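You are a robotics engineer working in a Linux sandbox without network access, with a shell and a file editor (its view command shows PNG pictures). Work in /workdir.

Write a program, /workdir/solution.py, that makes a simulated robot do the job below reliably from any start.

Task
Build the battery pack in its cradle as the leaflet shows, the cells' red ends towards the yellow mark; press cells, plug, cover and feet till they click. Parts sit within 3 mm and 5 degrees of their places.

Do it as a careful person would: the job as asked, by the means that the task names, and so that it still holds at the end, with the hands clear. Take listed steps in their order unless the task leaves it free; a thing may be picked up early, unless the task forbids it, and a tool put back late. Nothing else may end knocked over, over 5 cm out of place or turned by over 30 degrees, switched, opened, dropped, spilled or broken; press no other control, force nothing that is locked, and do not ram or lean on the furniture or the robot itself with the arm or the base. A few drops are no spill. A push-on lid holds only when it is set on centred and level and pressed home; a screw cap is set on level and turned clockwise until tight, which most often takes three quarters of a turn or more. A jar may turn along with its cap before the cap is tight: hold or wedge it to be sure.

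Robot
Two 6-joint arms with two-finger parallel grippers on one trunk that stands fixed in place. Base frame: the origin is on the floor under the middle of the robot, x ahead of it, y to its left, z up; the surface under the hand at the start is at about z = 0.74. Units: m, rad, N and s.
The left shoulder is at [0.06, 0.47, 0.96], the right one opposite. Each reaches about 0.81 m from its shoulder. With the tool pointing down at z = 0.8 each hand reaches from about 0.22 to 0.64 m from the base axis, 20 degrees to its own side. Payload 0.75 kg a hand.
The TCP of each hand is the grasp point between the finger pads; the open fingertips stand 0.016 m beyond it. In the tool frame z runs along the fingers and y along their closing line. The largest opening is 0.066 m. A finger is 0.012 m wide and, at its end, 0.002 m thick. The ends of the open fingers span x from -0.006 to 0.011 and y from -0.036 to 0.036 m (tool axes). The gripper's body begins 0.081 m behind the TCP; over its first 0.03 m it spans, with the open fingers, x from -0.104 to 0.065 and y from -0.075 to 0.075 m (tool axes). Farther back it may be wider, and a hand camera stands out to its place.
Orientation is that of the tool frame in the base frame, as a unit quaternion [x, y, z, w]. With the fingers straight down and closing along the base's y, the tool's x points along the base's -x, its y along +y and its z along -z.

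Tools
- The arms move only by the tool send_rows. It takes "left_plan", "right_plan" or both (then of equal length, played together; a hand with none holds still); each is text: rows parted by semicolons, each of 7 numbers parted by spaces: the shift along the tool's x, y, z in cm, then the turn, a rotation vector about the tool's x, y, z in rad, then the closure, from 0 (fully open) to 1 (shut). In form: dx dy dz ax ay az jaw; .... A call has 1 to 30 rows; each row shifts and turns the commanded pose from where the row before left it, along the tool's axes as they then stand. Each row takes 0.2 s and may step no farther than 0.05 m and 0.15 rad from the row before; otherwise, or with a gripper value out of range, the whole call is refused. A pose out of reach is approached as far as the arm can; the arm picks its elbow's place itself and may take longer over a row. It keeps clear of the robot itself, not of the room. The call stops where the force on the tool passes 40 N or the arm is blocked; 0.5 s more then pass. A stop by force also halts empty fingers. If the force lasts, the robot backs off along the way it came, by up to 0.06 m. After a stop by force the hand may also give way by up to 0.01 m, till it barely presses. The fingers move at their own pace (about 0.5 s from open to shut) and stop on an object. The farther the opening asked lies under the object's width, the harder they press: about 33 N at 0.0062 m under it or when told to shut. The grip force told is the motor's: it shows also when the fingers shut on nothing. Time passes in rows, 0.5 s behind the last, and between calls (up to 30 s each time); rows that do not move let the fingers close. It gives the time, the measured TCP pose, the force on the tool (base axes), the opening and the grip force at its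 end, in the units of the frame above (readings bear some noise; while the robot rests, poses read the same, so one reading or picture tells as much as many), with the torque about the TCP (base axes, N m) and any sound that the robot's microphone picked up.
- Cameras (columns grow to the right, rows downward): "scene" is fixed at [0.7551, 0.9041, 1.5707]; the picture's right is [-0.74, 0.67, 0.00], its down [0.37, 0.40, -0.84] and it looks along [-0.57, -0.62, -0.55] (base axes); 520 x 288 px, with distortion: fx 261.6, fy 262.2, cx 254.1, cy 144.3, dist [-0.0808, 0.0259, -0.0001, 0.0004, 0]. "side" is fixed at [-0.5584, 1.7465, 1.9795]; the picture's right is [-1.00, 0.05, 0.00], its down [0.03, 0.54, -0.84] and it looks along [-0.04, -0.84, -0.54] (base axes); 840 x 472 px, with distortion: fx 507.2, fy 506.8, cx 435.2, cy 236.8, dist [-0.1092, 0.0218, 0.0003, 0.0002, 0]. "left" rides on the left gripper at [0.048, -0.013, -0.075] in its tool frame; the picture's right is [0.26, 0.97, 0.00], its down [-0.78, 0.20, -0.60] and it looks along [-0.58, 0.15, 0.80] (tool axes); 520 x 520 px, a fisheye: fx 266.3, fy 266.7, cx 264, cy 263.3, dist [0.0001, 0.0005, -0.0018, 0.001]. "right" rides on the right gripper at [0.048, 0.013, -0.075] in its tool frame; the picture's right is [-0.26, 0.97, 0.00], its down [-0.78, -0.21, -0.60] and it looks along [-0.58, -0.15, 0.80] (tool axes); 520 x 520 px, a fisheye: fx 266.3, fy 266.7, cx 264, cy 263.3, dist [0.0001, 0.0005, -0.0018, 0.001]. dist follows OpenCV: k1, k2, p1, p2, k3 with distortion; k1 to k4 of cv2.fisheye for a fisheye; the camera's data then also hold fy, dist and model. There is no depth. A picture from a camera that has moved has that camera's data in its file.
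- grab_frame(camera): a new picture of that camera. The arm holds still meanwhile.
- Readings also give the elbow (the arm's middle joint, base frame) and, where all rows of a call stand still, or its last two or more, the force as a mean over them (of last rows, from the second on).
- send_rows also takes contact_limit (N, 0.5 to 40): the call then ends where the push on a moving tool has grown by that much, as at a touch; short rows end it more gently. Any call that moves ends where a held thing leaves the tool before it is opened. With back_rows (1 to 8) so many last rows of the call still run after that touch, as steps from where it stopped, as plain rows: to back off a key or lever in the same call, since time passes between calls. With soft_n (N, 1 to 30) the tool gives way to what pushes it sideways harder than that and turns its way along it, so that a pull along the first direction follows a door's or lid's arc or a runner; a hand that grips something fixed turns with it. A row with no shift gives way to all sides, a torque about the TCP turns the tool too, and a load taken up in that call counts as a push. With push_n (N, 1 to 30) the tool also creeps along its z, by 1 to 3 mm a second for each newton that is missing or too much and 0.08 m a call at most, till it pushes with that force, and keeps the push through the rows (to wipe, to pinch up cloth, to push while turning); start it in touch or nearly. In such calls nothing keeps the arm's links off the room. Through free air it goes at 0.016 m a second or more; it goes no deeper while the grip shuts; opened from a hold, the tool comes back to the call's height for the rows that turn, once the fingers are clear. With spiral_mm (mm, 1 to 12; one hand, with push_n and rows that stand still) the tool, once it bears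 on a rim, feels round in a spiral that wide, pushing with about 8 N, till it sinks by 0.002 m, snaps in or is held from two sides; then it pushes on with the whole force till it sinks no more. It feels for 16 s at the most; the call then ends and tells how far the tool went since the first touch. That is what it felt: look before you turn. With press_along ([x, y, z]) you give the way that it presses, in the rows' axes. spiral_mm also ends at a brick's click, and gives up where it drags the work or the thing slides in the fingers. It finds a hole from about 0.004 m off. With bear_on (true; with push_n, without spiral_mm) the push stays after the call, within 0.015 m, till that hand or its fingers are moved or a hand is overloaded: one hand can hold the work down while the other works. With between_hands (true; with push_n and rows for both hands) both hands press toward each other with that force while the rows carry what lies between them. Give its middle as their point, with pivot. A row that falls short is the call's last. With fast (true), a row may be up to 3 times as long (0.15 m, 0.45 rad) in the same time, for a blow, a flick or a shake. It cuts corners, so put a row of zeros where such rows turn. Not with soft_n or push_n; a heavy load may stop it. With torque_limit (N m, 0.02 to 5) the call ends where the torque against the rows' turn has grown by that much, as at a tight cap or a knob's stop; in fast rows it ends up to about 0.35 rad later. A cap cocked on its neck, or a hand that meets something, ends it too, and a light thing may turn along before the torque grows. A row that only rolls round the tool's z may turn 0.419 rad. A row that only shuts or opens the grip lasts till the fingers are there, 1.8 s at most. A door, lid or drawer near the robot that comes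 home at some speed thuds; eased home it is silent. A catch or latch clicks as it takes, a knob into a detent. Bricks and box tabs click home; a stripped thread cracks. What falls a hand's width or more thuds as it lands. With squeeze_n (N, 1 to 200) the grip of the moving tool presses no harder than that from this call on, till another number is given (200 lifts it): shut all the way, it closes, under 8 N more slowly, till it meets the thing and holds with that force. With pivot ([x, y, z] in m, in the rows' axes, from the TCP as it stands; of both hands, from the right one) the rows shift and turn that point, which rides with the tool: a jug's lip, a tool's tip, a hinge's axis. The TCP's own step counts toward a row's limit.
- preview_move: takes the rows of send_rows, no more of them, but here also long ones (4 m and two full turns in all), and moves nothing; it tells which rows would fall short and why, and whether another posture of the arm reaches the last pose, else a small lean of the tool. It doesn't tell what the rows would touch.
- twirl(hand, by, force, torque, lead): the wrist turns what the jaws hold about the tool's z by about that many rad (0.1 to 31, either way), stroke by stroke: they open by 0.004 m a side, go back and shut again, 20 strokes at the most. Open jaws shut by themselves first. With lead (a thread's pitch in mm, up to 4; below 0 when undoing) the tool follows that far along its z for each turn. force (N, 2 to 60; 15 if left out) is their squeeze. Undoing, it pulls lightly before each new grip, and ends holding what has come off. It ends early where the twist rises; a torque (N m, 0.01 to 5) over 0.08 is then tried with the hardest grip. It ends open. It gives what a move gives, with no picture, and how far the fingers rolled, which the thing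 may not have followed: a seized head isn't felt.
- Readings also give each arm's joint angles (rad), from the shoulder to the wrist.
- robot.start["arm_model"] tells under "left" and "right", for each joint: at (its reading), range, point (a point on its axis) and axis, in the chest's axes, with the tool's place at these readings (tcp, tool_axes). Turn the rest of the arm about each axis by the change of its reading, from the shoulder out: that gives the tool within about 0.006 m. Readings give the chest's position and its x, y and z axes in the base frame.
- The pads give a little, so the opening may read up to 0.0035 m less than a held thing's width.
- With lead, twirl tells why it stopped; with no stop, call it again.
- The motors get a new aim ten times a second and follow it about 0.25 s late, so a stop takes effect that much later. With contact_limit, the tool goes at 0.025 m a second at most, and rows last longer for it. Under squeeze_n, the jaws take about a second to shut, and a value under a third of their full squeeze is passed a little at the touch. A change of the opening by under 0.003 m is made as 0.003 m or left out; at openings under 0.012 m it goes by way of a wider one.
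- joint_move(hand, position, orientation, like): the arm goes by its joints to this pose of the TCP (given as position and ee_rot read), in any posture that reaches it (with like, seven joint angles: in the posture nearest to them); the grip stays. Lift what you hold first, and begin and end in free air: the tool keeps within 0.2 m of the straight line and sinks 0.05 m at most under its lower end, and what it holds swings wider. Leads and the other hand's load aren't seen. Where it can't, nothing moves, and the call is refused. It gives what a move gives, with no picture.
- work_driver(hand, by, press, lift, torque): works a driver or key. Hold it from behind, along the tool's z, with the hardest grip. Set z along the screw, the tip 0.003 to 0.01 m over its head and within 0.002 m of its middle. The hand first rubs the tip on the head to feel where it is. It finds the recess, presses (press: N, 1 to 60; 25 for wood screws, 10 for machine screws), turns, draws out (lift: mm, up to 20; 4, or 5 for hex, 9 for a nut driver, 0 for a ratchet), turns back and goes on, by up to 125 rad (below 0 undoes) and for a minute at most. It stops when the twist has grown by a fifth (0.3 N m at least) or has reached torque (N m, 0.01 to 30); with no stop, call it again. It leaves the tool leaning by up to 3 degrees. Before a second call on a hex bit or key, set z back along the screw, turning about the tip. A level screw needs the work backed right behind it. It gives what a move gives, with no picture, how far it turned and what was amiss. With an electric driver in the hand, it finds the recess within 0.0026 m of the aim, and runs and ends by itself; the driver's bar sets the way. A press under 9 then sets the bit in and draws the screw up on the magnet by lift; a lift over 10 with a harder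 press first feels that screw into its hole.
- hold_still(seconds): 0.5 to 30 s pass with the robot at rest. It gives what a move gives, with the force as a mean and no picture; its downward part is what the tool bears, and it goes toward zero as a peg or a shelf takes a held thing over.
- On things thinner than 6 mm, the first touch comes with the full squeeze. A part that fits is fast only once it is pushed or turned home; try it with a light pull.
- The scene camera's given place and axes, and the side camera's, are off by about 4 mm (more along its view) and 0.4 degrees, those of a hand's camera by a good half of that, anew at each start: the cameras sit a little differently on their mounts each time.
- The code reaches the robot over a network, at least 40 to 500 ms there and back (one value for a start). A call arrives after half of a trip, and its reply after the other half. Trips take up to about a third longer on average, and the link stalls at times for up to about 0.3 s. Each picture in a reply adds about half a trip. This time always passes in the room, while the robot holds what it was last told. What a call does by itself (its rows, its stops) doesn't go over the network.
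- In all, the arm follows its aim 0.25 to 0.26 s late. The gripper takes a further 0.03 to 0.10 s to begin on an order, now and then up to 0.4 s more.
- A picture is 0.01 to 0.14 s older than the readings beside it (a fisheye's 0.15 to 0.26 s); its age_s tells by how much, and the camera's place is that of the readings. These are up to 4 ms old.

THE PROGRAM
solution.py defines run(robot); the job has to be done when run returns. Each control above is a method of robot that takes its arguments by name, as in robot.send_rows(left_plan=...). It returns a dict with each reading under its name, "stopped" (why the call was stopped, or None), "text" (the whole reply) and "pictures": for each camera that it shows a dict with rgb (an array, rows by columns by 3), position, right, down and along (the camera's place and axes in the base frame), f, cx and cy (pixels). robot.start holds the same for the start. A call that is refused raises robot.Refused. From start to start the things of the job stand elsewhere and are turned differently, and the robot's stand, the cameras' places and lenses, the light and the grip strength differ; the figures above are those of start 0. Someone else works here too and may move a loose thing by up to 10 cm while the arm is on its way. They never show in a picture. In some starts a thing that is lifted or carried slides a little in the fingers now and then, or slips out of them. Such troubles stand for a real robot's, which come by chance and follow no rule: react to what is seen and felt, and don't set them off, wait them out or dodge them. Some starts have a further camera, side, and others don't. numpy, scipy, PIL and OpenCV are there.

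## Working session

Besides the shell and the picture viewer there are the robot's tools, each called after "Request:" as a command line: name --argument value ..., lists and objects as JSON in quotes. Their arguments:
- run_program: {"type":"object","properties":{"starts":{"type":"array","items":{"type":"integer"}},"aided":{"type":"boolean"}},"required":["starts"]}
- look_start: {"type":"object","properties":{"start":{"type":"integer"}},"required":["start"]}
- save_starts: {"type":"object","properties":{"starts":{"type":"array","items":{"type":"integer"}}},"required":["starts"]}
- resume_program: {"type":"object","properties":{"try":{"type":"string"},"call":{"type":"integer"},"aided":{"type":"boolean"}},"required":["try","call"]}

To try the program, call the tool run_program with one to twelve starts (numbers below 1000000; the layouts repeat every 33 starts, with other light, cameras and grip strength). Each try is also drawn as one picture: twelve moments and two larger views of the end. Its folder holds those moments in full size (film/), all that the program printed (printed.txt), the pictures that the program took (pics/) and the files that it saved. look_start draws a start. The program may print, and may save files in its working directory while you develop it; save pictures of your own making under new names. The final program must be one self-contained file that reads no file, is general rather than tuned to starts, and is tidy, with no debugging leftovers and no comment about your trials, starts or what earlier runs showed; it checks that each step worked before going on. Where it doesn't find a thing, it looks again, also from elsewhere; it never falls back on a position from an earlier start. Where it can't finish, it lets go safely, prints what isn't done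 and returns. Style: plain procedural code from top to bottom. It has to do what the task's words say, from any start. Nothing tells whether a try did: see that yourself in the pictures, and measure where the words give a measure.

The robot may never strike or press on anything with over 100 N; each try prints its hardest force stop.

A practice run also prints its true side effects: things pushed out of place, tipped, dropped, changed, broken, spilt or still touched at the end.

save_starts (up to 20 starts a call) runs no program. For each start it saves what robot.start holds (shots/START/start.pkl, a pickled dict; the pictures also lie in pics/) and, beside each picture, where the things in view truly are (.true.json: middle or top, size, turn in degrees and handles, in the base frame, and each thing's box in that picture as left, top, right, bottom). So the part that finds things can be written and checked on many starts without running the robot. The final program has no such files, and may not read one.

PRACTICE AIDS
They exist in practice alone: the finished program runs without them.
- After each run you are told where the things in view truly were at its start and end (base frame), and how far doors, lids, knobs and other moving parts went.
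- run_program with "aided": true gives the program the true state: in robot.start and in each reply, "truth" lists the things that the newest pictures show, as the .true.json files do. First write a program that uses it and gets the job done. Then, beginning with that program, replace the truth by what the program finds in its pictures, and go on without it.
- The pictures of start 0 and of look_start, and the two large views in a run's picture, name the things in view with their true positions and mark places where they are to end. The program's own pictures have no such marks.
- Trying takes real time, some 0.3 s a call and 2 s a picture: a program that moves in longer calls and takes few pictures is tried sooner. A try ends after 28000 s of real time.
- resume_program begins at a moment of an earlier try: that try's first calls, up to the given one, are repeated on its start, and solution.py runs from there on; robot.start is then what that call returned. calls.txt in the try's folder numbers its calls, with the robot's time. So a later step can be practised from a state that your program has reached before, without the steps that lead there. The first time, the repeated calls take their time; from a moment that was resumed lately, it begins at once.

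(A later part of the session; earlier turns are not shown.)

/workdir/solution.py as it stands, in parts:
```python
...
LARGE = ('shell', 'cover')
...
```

View /workdir/v/a.png

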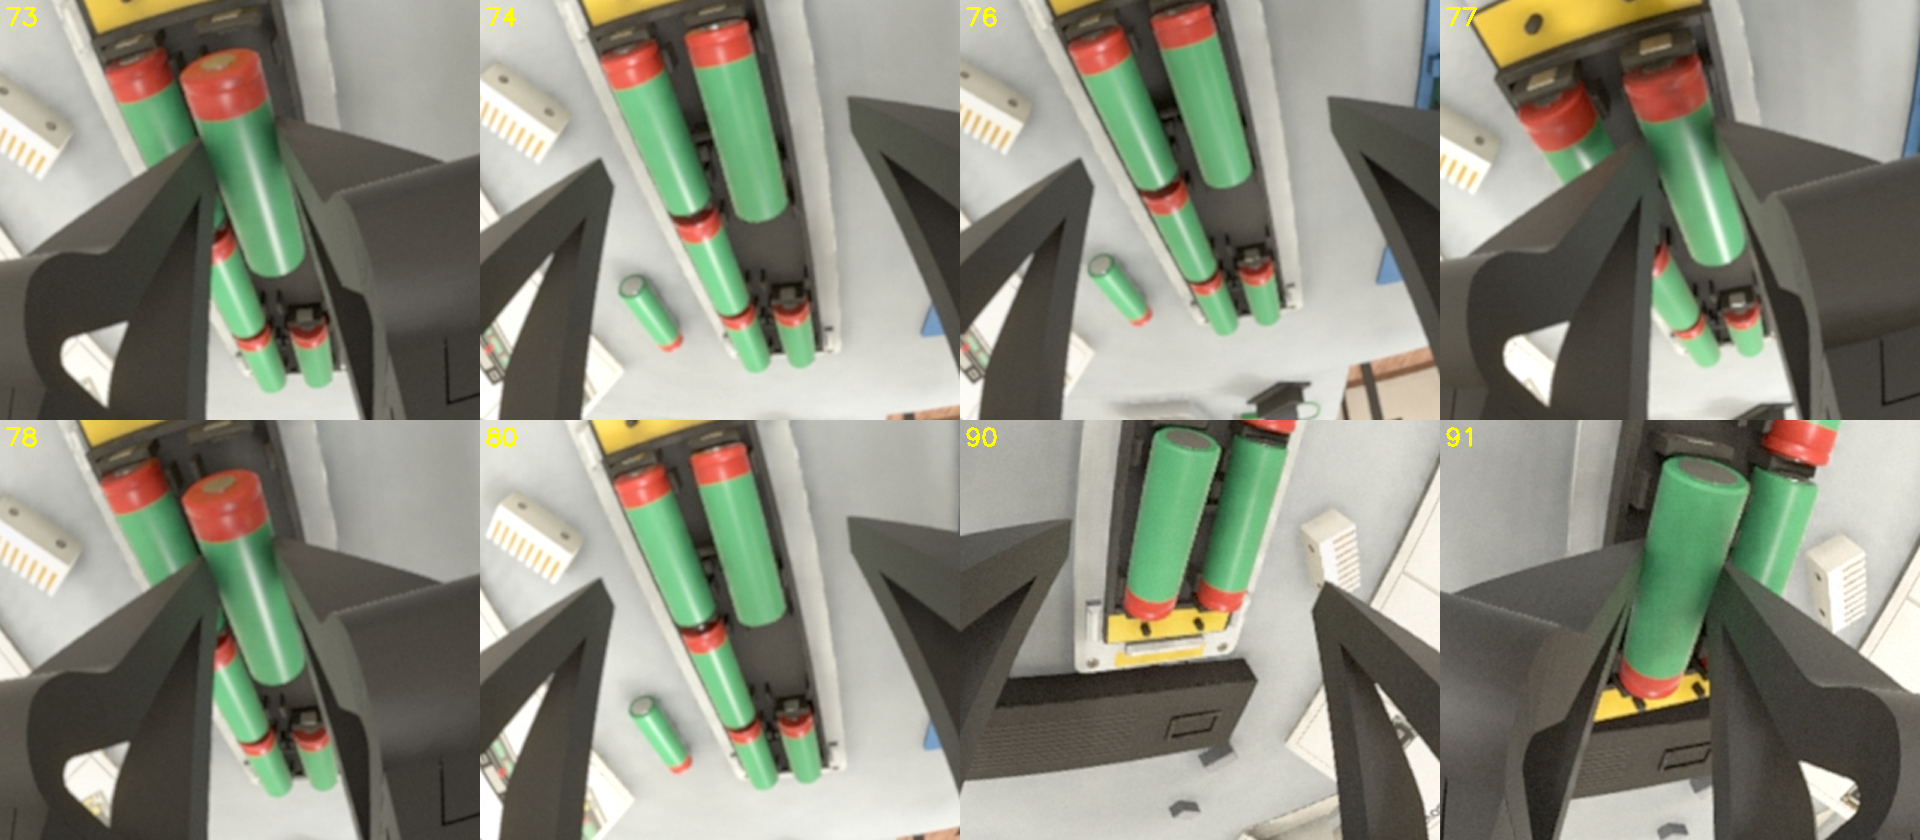

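```bash
cd /workdir && cat > tfirst.py <<'EOF'
import glob, re, numpy as np
rows = []
for f in sorted(glob.glob('runs/0[34][0-9]_start*/notes.txt')):
    kind = None; P = []; tips = 0
    for l in open(f):
        if ' PLAN ' in l: kind = l.split()[2]; P = []
        elif ' TAKE True' in l: v = [float(x) for x in re.findall(r'\[([^\]|]*)\]', l)[0].split()]; tips = (v[0] + v[3]) / 2
        elif ' push ' in l: P.append((l.split()[2], np.array([float(x) for x in re.findall(r'\[([^\]|]*)\]', l)[0].split()])))
        elif ' LOWER ' in l:
            if kind == 'cell' and P: rows.append((f[5:-10], l.split()[2], int(l.split()[-1]), P, tips))
            P = []
print(len(rows))
z3 = np.array([r[3][0][1][2] for r in rows]); print('z3', np.percentile(z3, [5, 25, 50, 75, 90, 95, 99]))
x3 = np.array([r[3][0][1][0] for r in rows]); print('x3', np.percentile(x3, [1, 5, 25, 50, 75, 95, 99]))
for r in rows:
    if r[3][0][1][2] > 7.6 or r[2] == 0 or len(r[3]) > 4: print(r[0], r[1], r[2], 'tips %.0f' % tips if 0 else 'tips %.0f' % r[4], r[3][0][1], ' '.join('%s:%.1f' % (p[0][:2], p[1][2]) for p in r[3][1:]))
EOF
./py tfirst.py | cut -c1-140
```

```text
428
z3 [3.735 5.4   6.1   6.7   7.3   7.665 8.7  ]
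x3 [-1.773 -1.1   -0.3    0.2    0.7    1.3    1.573]
030_start101 True 1 tips 11 [-0.1  3.2  8.7] 8:8.3 sp:0.2
030_start102 True 0 tips 4 [-0.8  2.4  8.6] 8:7.7 14:2.9 20:1.9
030_start106 True 1 tips -4 [0.4 0.  7.9] 8:2.9
030_start106 False 0 tips -3 [-0.3 -0.3  7.3] 8:6.5 14:6.4 20:5.7 sp:5.8 3:5.7 8:5.1 14:5.0 20:4.8
030_start106 True 1 tips -3 [-0.3 -4.6  9.6] 8:8.6 sp:7.4 3:6.3
030_start107 True 0 tips 11 [0.1 1.2 5.7] 8:3.8 14:-0.7 20:-4.9
030_start110 True 1 tips 7 [-0.7  1.9  7.8] 8:6.2 14:-0.9
030_start110 True 0 tips 9 [0.8 3.9 7.3] 8:6.1 14:2.9 20:2.7
034_start124 True 1 tips 5 [-0.5  4.8  8.9] 8:8.8 sp:1.1
034_start146 True 1 tips 4 [-0.1  2.1  7.7] 8:5.5 14:0.3
034_start146 True 1 tips -10 [ 0.3 -0.2  7.8] 8:5.1 14:1.0
035_start147 True 0 tips 0 [-0.2  1.6  8.8] 8:3.1 14:-0.3 20:-2.3
035_start149 True 1 tips -2 [0.6 0.4 7.9] 8:6.1 14:1.1
035_start152 True 1 tips 4 [0.1 0.2 7.7] 8:3.9 14:0.2
035_start152 True 0 tips 5 [0.9 0.  5.1] 8:3.8 14:3.0 20:0.9
035_start165 True 0 tips 3 [0.4 1.  6.4] 8:5.0 14:3.9 20:-0.1
035_start166 True 0 tips 5 [0.9 1.2 5.6] 8:4.7 14:4.0 20:1.7
039_start168 True 0 tips -10 [0.7 2.5 8. ] 8:4.8 14:2.6 20:2.0
039_start169 True 1 tips 10 [ 0.5 -0.5  7.7] 8:2.3
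041_start174 True 1 tips 10 [-2.3  3.1  8. ] 8:7.6 14:0.2
041_start176 True 1 tips 5 [2.5 0.  5.9] 8:4.9 14:3.1 20:0.0 sp:-3.4 3:-3.8 8:-4.5
041_start176 True 0 tips 8 [0.7 1.6 5. ] 8:2.9 14:2.4 20:2.1
041_start179 True 1 tips 5 [-0.6  1.2  8.1] 8:4.1 14:-0.8
041_start180 True 0 tips -2 [-0.8 -0.9  4.9] 8:4.1 14:3.7 20:3.5 sp:3.7 3:3.6 8:3.7 14:3.7 20:3.8
042_start173 True 0 tips 10 [-1.3  1.6  8.7] 8:4.3 14:3.8 20:0.1
042_start173 True 0 tips 10 [-1.7 -1.4  7.2] 8:7.2 14:7.0 20:6.9 sp:5.9 3:5.7 8:5.6 14:5.5 20:5.2
042_start173 False 0 tips -6 [ 3.2  2.7 15. ] 8:12.8 sp:8.7 3:8.3 8:8.2
042_start173 False 0 tips -6 [0.9 1.  8.7] 8:8.3 sp:8.2 3:8.1 8:8.0
042_start173 True 1 tips -5 [0.9 0.3 8.4] 8:6.4 14:0.5
042_start181 True 1 tips 5 [-0.1  2.9  8.6] 8:1.8 14:-0.6
042_start188 True 1 tips -5 [1.  2.  7.9] 8:2.2
042_start195 True 1 tips 5 [0.  1.6 8. ] 8:3.6 14:1.0
```

```bash
cd /workdir && cat > toff.py <<'EOF'
import glob, re, numpy as np
for f in sorted(glob.glob('runs/0[234][0-9]_start*/notes.txt')):
    L = open(f).read().split('\n'); kind = None
    for i, l in enumerate(L):
        if ' PLAN ' in l: kind = l.split()[2]
        if ' offset ' in l and kind == 'cell':
            nxt = []
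            for m in L[i + 1:i + 60]:
                w = m.split()
                if len(w) > 2 and w[1] in ('TIPS', 'PUT', 'TAKE', 'LOWER', 'SURVEY'): nxt.append(w[1][:3] + w[-1 if w[1] != 'TAKE' else 2][:9])
                if len(w) > 2 and w[1] == 'push' and not nxt: nxt += []
                if sum(n.startswith('PUT') for n in nxt) == 2 or 'PUTTrue' in nxt: break
            print(f[5:-10], l.split('offset')[1][:42], *nxt)
EOF
./py toff.py | cut -c1-150
```

```text
021_start35  [-1.9 -0.8  4.1  0.   0.4 -0.4] 74 0.87 PUTTrue
021_start35  [ 0.2 -0.3  0.9  0.   0.4 -0.4] 82 0.96 PUTTrue
021_start35  [-1.7 -0.4  4.   0.   1.5 -0.2] 73 0.86 PUTTrue
021_start35  [-2.2 -0.4  4.1  0.   1.6 -0.4] 74 0.87 PUTTrue
021_start35  [-2.3 -0.5  3.7  0.   1.3 -0.3] 74 0.87 PUTTrue
021_start35  [-0.2  0.   2.   0.  -2.2 -0.4] 73 0.86 PUTTrue
021_start40  [-1.3 -0.1  3.1  0.   1.3  0.4] 74 0.87 PUTTrue
021_start40  [-2.2  0.4  4.  -0.   2.   0. ] 74 0.87 PUTTrue
021_start40  [ 0.8 -0.5  3.3  0.  -1.  -0.1] 85 1.00 PUTTrue
021_start40  [ 2.  -0.3  3.6  0.  -3.2  0.1] 76 0.89 PUTTrue
021_start40  [ 1.8 -0.6  5.3  0.  -1.2 -0.1] 76 0.89 PUTTrue
021_start40  [-0.1 -0.1  2.   0.   0.6  0.3] 74 0.87 PUTTrue
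021_start43  [-1.3 -0.3  3.5  0.  -0.1 -0.4] 74 0.87 PUTTrue
021_start43  [-0.2 -0.2  1.4  0.   1.7  0.2] 81 0.95 PUTTrue
021_start43  [ 0.2  0.3  1.3 -0.  -1.4 -0.3] 85 1.00 PUTTrue
021_start43  [ 1.7  0.3  5.1 -0.  -2.4 -0. ] 76 0.89 PUTTrue
021_start43  [-1.1  0.1  3.2 -0.   2.8  0.4] 73 0.86 PUTTrue
021_start43  [-2.  -0.3  2.9  0.   1.  -0.8] 74 0.87 PUTTrue
021_start49  [-1.3 -0.   3.   0.   2.   0.4] 74 0.87 PUTTrue
021_start49  [ 0.7 -0.3  2.6 -0.  -1.2 -0.4] 84 0.99 PUTTrue
021_start49  [ 1.  -0.2  3.5  0.  -1.4  0.2] 76 0.89 PUTTrue
021_start49  [-0.3 -0.2  1.1 -0.   2.6  0.3] 72 0.85 PUTTrue
021_start49  [-1.3 -0.3  3.1  0.   0.9 -0.1] 74 0.87 PUTTrue
021_start49  [-1.6 -0.4  2.6  0.   1.3 -0.3] 74 0.87 PUTTrue
021_start50  [ 0.2 -0.2  1.  -0.  -0.9 -0.2] 83 0.98 PUTTrue
021_start50  [ 0.  -0.4  1.5  0.   1.6 -0.1] 85 1.00 PUTTrue
021_start50  [-2.1 -0.3  4.8 -0.  -0.4  0. ] 74 0.87 PUTTrue
021_start50  [ 1.2 -0.6  2.1  0.  -1.6  0.1] 76 0.89 PUTTrue
021_start50  [ 1.4  0.1  3.3 -0.  -3.3 -0. ] 75 0.88 PUTTrue
021_start50  [-2.3 -0.4  3.6  0.   1.2 -0.8] 72 0.85 PUTTrue
021_start53  [ 0.9 -0.6  2.  -0.  -2.  -0. ] 76 0.89 PUTTrue
021_start53  [-0.4 -0.2  2.7 -0.1  1.3  0.2] 80 0.94 PUTTrue
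021_start53  [-0.3 -0.6  2.6 -0.   0.2  0. ] 84 0.99 PUTTrue
021_start53  [-1.5 -0.1  4.4 -0.   0.8  0.2] 74 0.87 PUTTrue
021_start53  [ 1.2 -0.4  3.1 -0.  -1.1 -0.3] 76 0.89 PUTTrue
021_start53  [ 0.6 -0.7  1.5 -0.  -2.2  0.1] 76 0.89 PUTTrue
021_start54  [ 0.  -0.1  1.1 -0.   1.8  0.4] 80 0.94 PUTTrue
021_start54  [-0.9  0.1  2.1 -0.   1.9  0.9] 74 0.87 PUTTrue
021_start54  [ 0.6 -0.3  2.8  0.  -1.2  0.1] 85 1.00 PUTTrue
021_start54  [ 1.2 -0.4  3.4  0.  -1.2  0. ] 76 0.89 PUTTrue
021_start54  None 26 0.33 SUR1116112 PUTFalse TAKTrue LOW1 PUTTrue
021_start54  [ 1.1 -0.5  2.3 -0.  -2.  -0.6] 76 0.89 PUTTrue
021_start54  [ 0.3 -0.6  2.  -0.1 -2.  -0. ] 76 0.89 PUTTrue
021_start60  [ 0.2 -0.1  0.9 -0.  -0.9 -0.1] 85 1.00 PUTTrue
021_start60  [-0.9 -0.5  2.3  0.   1.3 -0.8] 74 0.87 PUTTrue
021_start60  [ 0.1 -0.3  1.7  0.  -0.3  0.2] 85 1.00 PUTTrue
021_start60  [-1.6 -0.6  4.2 -0.   0.6  0. ] 74 0.87 PUTTrue
021_start60  [-0.1 -0.1  1.2 -0.  -2.1 -0.1] 85 1.00 PUTTrue
021_start60  [ 1.4  0.1  3.4 -0.  -2.7  0.1] 76 0.89 PUTTrue
021_start63  [-0.6 -0.4  2.  -0.   2.2 -0.6] 83 0.98 PUTTrue
021_start63  [-0.7 -0.1  2.8  0.   2.5 -0.2] 82 0.96 PUTTrue
021_start63  [ 3.4  0.1  4.8  0.1 -0.   0.5] 60 0.71 TIPTrue PUTTrue
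021_start63  [ 1.5 -0.6  3.6 -0.  -2.4  0.5] 76 0.89 PUTTrue
021_start63  [ 1.  -0.8  3.2 -0.  -0.7 -0.3] 77 0.91 PUTTrue
021_start63  [ 0.1 -0.   3.1 -0.  -2.  -1. ] 84 0.99 PUTTrue
024_start23  [ 2.5  0.5  5.  -0.  -4.1 -0. ] 85 1.00 PUTTrue
024_start23  [ 1.5  0.3 -1.5  0.   1.1 -1.2] 52 0.61 PUTTrue
024_start23  [-1.1  0.5  2.4  0.   0.6  0.1] 75 0.88 PUTTrue
024_start23  [-0.1 -0.4  0.8  0.   1.6 -0.3] 79 0.93 PUTTrue
024_start23  [ 3.3 -3.2  3.6  0.1  4.6 -2.9] 39 0.46 TIPFalse PUTFalse
024_start24  [-0.3 -0.3  2.  -0.   1.2  0.5] 85 1.00 PUTTrue
024_start24  [ 0.6 -0.2  2.3  0.  -0.6 -0. ] 85 1.00 PUTTrue
024_start24  [ 0.5 -0.1  1.9 -0.  -1.9 -0.3] 85 1.00 PUTTrue
024_start24  [ 1.3 -0.5  2.4  0.  -1.6 -0.3] 76 0.89 PUTTrue
024_start24  [ 0.5  0.2  2.3  0.  -1.2  0. ] 84 0.99 PUTTrue
024_start24  [-1.6 -0.4  2.5 -0.   1.5 -0.1] 74 0.87 PUTTrue
024_start25  [-0.3 -0.5  1.6 -0.   3.5 -0.2] 72 0.85 PUTTrue
024_start25  [-0.4  0.   1.7 -0.   0.8  0.5] 79 0.93 PUTTrue
024_start25  [ 0.8 -0.1  2.8 -0.  -1.1 -0.8] 84 0.99 PUTTrue
024_start25  [-1.7 -0.3  3.2 -0.   0.9 -0.9] 74 0.87 PUTTrue
024_start25  [-2.8  0.4  4.6 -0.   3.1  0.1] 72 0.85 PUTTrue
024_start25  [-3.1 -0.7  5.   0.   0.3  0.1] 60 0.71 PUTTrue
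024_start26  [-0.6 -0.4  2.9  0.  -0.1 -0.3] 76 0.89 PUTTrue
024_start26  [-1.2 -0.5  3.  -0.  -0.1 -0.4] 74 0.87 PUTTrue
024_start26  [ 0.8 -0.5  3.2  0.  -1.5 -0.5] 76 0.89 PUTTrue
024_start26  [-1.4 -0.4  2.9  0.   1.4 -0.2] 74 0.87 PUTTrue
024_start26  [-0.1 -0.2  0.6 -0.  -0.3  0.4] 85 1.00 PUTTrue
024_start26  [-1.1 -0.3  2.9  0.  -0.8 -0.6] 73 0.86 PUTTrue
024_start28  [-1.  -0.4  2.4 -0.   1.1 -0.2] 75 0.88 PUTTrue
024_start28  [ 1.3  0.3  4.  -0.  -1.4 -0.9] 76 0.89 PUTTrue
024_start28  [ 0.8 -0.1  3.2 -0.  -2.3 -0.9] 76 0.89 PUTTrue
024_start28  [-2.  -0.4  3.  -0.   2.2 -0.4] 74 0.87 PUTTrue
024_start28  [ 2.7  0.6  3.8  0.  -2.9  0.1] 75 0.91 PUTTrue
024_start28  [ 1.7  0.2  4.3 -0.  -2.6 -0.1] 74 0.87 PUTTrue
024_start29  [ 1.1 -0.2  2.8 -0.  -2.4 -0.1] 76 0.89 PUTTrue
024_start29  [ 0.8 -0.1  2.3 -0.  -2.2 -0.2] 76 0.89 PUTTrue
024_start29  [-0.3 -0.3  2.8  0.1  1.4 -0. ] 85 1.00 PUTTrue
024_start29  [ 2.2 -0.4  4.1 -0.  -2.6  0.5] 76 0.89 PUTTrue
024_start29  [ 2.1  0.5  4.6 -0.  -4.5  0. ] 76 0.89 PUTTrue
024_start29  [-1.  -0.2  2.5 -0.1  1.7 -0.4] 74 0.87 PUTTrue
024_start31  [-1.4  0.3  3.5  0.   1.5  0.8] 74 0.87 PUTTrue
024_start31  [ 1.  -0.3  2.6  0.  -2.   0.2] 76 0.89 PUTTrue
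024_start31  [-1.8 -0.1  4.9  0.  -0.1  0.3] 74 0.87 PUTTrue
024_start31  [ 0.2 -0.3  3.4  0.   1.7 -0.2] 74 0.87 PUTTrue
024_start31  [-2.5  0.4  5.1 -0.   1.7  0.3] 74 0.87 PUTTrue
024_start31  [ 0.2 -0.1  3.5  0.  -1.2  0.2] 85 1.00 PUTTrue
024_start34  [ 0.3 -0.3  1.7 -0.   0.1  0.1] 85 1.00 PUTTrue
024_start34  [-0.2  0.1  1.   0.   1.1  0.7] 83 0.98 PUTTrue
024_start34  [ 1.  -0.   2.8  0.  -1.5  0.3] 75 0.88 PUTTrue
024_start34  [ 1.8 -0.   4.5 -0.  -3.3 -0.1] 76 0.89 PUTTrue
024_start34  [ 2.1 -0.1  4.7 -0.  -2.5  0.2] 75 0.88 PUTTrue
024_start34  [ 1.6 -0.6  2.7 -0.  -1.8  0.3] 76 0.89 PUTTrue
024_start36  [-0.5  0.1  2.6 -0.1  0.2 -0.2] 83 0.98 PUTTrue
024_start36  [ 1.3 -0.1  3.6 -0.  -2.5  0.3] 76 0.89 PUTTrue
024_start36  [ 0.5 -0.   1.5 -0.1  1.6  0.9] 84 0.99 PUTTrue
024_start36  [ 1.   2.2  9.2  0.  -3.   0.2] 76 0.89 PUTTrue
024_start36  [ 0.2 -0.6 -0.1 -0.   1.8  0.6] 51 0.60 PUTTrue
024_start36  [ 0.1  0.1  0.7 -0.1 -0.   1.5] 71 0.84 PUTTrue
029_start56  None 4 0.05 SUR1116112 PUTFalse TAKTrue SUR1116112 PUTFalse
029_start56  [ 0.  -1.4  8.5  0.   0.1  1.7] 81 0.95 TIPTrue PUTTrue
029_start56  [ 2.4  2.3 -3.  -0.   1.5  0.4] 76 0.89 TIPFalse PUTFalse TAKTrue LOW0
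029_start56  [-0.6 -0.8 -4.1  0.   2.  -0.2] 77 0.91 TIPFalse PUTFalse SUR1116112 TAKFalse TAKTrue LOW0
029_start56  [-1.9 -0.8 -3.7  0.   1.9 -0.7] 78 0.92 TIPFalse PUTFalse SUR1116112 TAKFalse TAKTrue LOW0
029_start56  [ 0.8 -0.6 -4.6  0.   1.3 -0.6] 82 0.96 TIPFalse PUTFalse TAKTrue LOW0
029_start56  [-1.4 -0.6 -2.6 -0.   2.  -0. ] 78 0.92 TIPTrue PUTTrue
029_start56  [-0.4 -0.9 -2.6 -0.   1.7 -1.1] 76 0.89 TIPFalse PUTFalse SUR1116112 TAKFalse TAKTrue LOW0
029_start56  [ 0.8  0.6 -3.7 -0.   1.3 -0.6] 78 0.92 TIPFalse PUTFalse SUR1116112 TAKFalse TAKTrue LOW0 PUTFalse
029_start56  [-1.4  5.7 -3.2 -0.  -0.4  0.1] 81 0.95 PUTFalse
029_start62  [ 0.5 -0.1  9.3 -0.1  8.8  1.5] 83 0.98 TIPTrue TAKTrue SUR1116112 PUTFalse TAKTrue SUR1116112 PUTFalse
029_start71  [ 0.9 -0.1  8.7 -0.   5.9 -0.1] 85 1.00 TIPTrue TAKTrue SUR1116112 PUTFalse TAKTrue SUR1116112 PUTFalse
029_start72  [ 0.3 -0.4  7.7 -0.2 11.7  1.3] 85 1.00 TIPTrue SUR1116112 TAKFalse SUR1116112 TAKFalse TAKTrue SUR1116112 PUTFalse TAKTrue SUR1116112 PU
029_start72  [ 2.  -1.6  1.6 -0.   7.6  0.1] 80 0.94 TIPFalse PUTFalse SUR1116112 TAKFalse TAKTrue LOW0
029_start72  [-1.4  0.5  1.4 -0.   1.2 -1.1] 70 0.82 TIPFalse PUTFalse SUR1116112 TAKFalse SUR1116112 TAKFalse TAKTrue LOW0
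029_start72  [ 1.6 -2.2 -0.5 -0.1  2.8 -0.2] 76 0.89 TIPFalse PUTFalse TAKTrue LOW0 PUTFalse
029_start72  [ 0.5 -4.9 -0.7 -0.   3.   0.3] 85 1.00 PUTFalse TAKTrue LOW0 PUTFalse
029_start72  [-2.2 -3.1 -0.2 -0.2  4.8  5.7] 84 0.99 PUTFalse
030_start102  [-3.5  0.7  8.3  0.1  3.3 -2.7] 76 0.89 PUTFalse TAKTrue LOW1 PUTTrue
030_start107  [-1.   1.8 -2.4  0.   0.4 -0.5] 38 0.45 TIPFalse PUTFalse TAKTrue LOW1 PUTTrue
030_start110  [ 0.3  0.2  5.2 -0.  -0.8 -0.1] 85 1.00 TIPTrue PUTTrue
035_start147  [ 2.7 -0.9 -0.6 -0.  -0.4 -1.4] 45 0.53 TIPFalse PUTFalse TAKTrue LOW1 PUTTrue
035_start152  [-0.7 -0.1  4.5 -0.1  0.7  1.3] 46 0.54 TIPFalse PUTFalse TAKTrue LOW1 PUTTrue
035_start165  [ 0.8 -0.5  7.2  0.1  5.8 -0.9] 85 1.00 PUTFalse TAKTrue LOW1 PUTTrue
035_start166  [ 1.7 -0.5  8.1  0.   4.8 -0.1] 74 0.87 PUTFalse SUR1116112 TAKFalse TAKTrue LOW1 PUTTrue
039_start168  [-0.2 -0.   4.6 -0.  -1.7 -0.5] 85 1.00 TIPTrue PUTTrue
041_start176  [-0.3 -0.1  7.6 -0.   1.2  0.1] 76 0.89 PUTFalse TAKTrue LOW1 SUR1116112 PUTTrue
041_start180  [ 0.2  0.3  4.7 -0.  -1.4  2.7] 65 0.76 TIPTrue PUTTrue
042_start173  [ 1.8 -0.6  8.1 -0.   5.7  0.4] 76 0.89 PUTFalse TAKTrue LOW0 SUR1116112 PUTFalse
042_start173  [ 0.2 -1.   8.9 -0.1 -1.4 -1.2] 69 0.81 SUR1116112 PUTFalse TAKTrue LOW0 LOW0 LOW0 LOW0 SUR1116112ou PUTFalse
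```

```bash
cd /workdir
tail -3 b0.txt; pkill -f bench.py; tail -c 300 solution.py
```

```text
2 11 ok ce>3 ce>2 ce>3 ce>3 sh>7 sh:5 32s
2 13 ok ce>2 ce>2 ce>4 ce>9 sh>12 sh:9 35s
2 15 ok ce>2 ce>4 sh>6 sh:2 16s
t_exc(file=__import__('sys').stdout)
    finally:
        keep = {k: S[k] for k in S if k not in ('robot', 'reading')}
        pickle.dump(dict(pics=LOG, fits=FITS, S=keep, moves=MOVES), open('log.pkl', 'wb'))
        print(' '.join(EVENTS), 'clicks', S['clicks'], 'cpu', round(time.process_time()))
```

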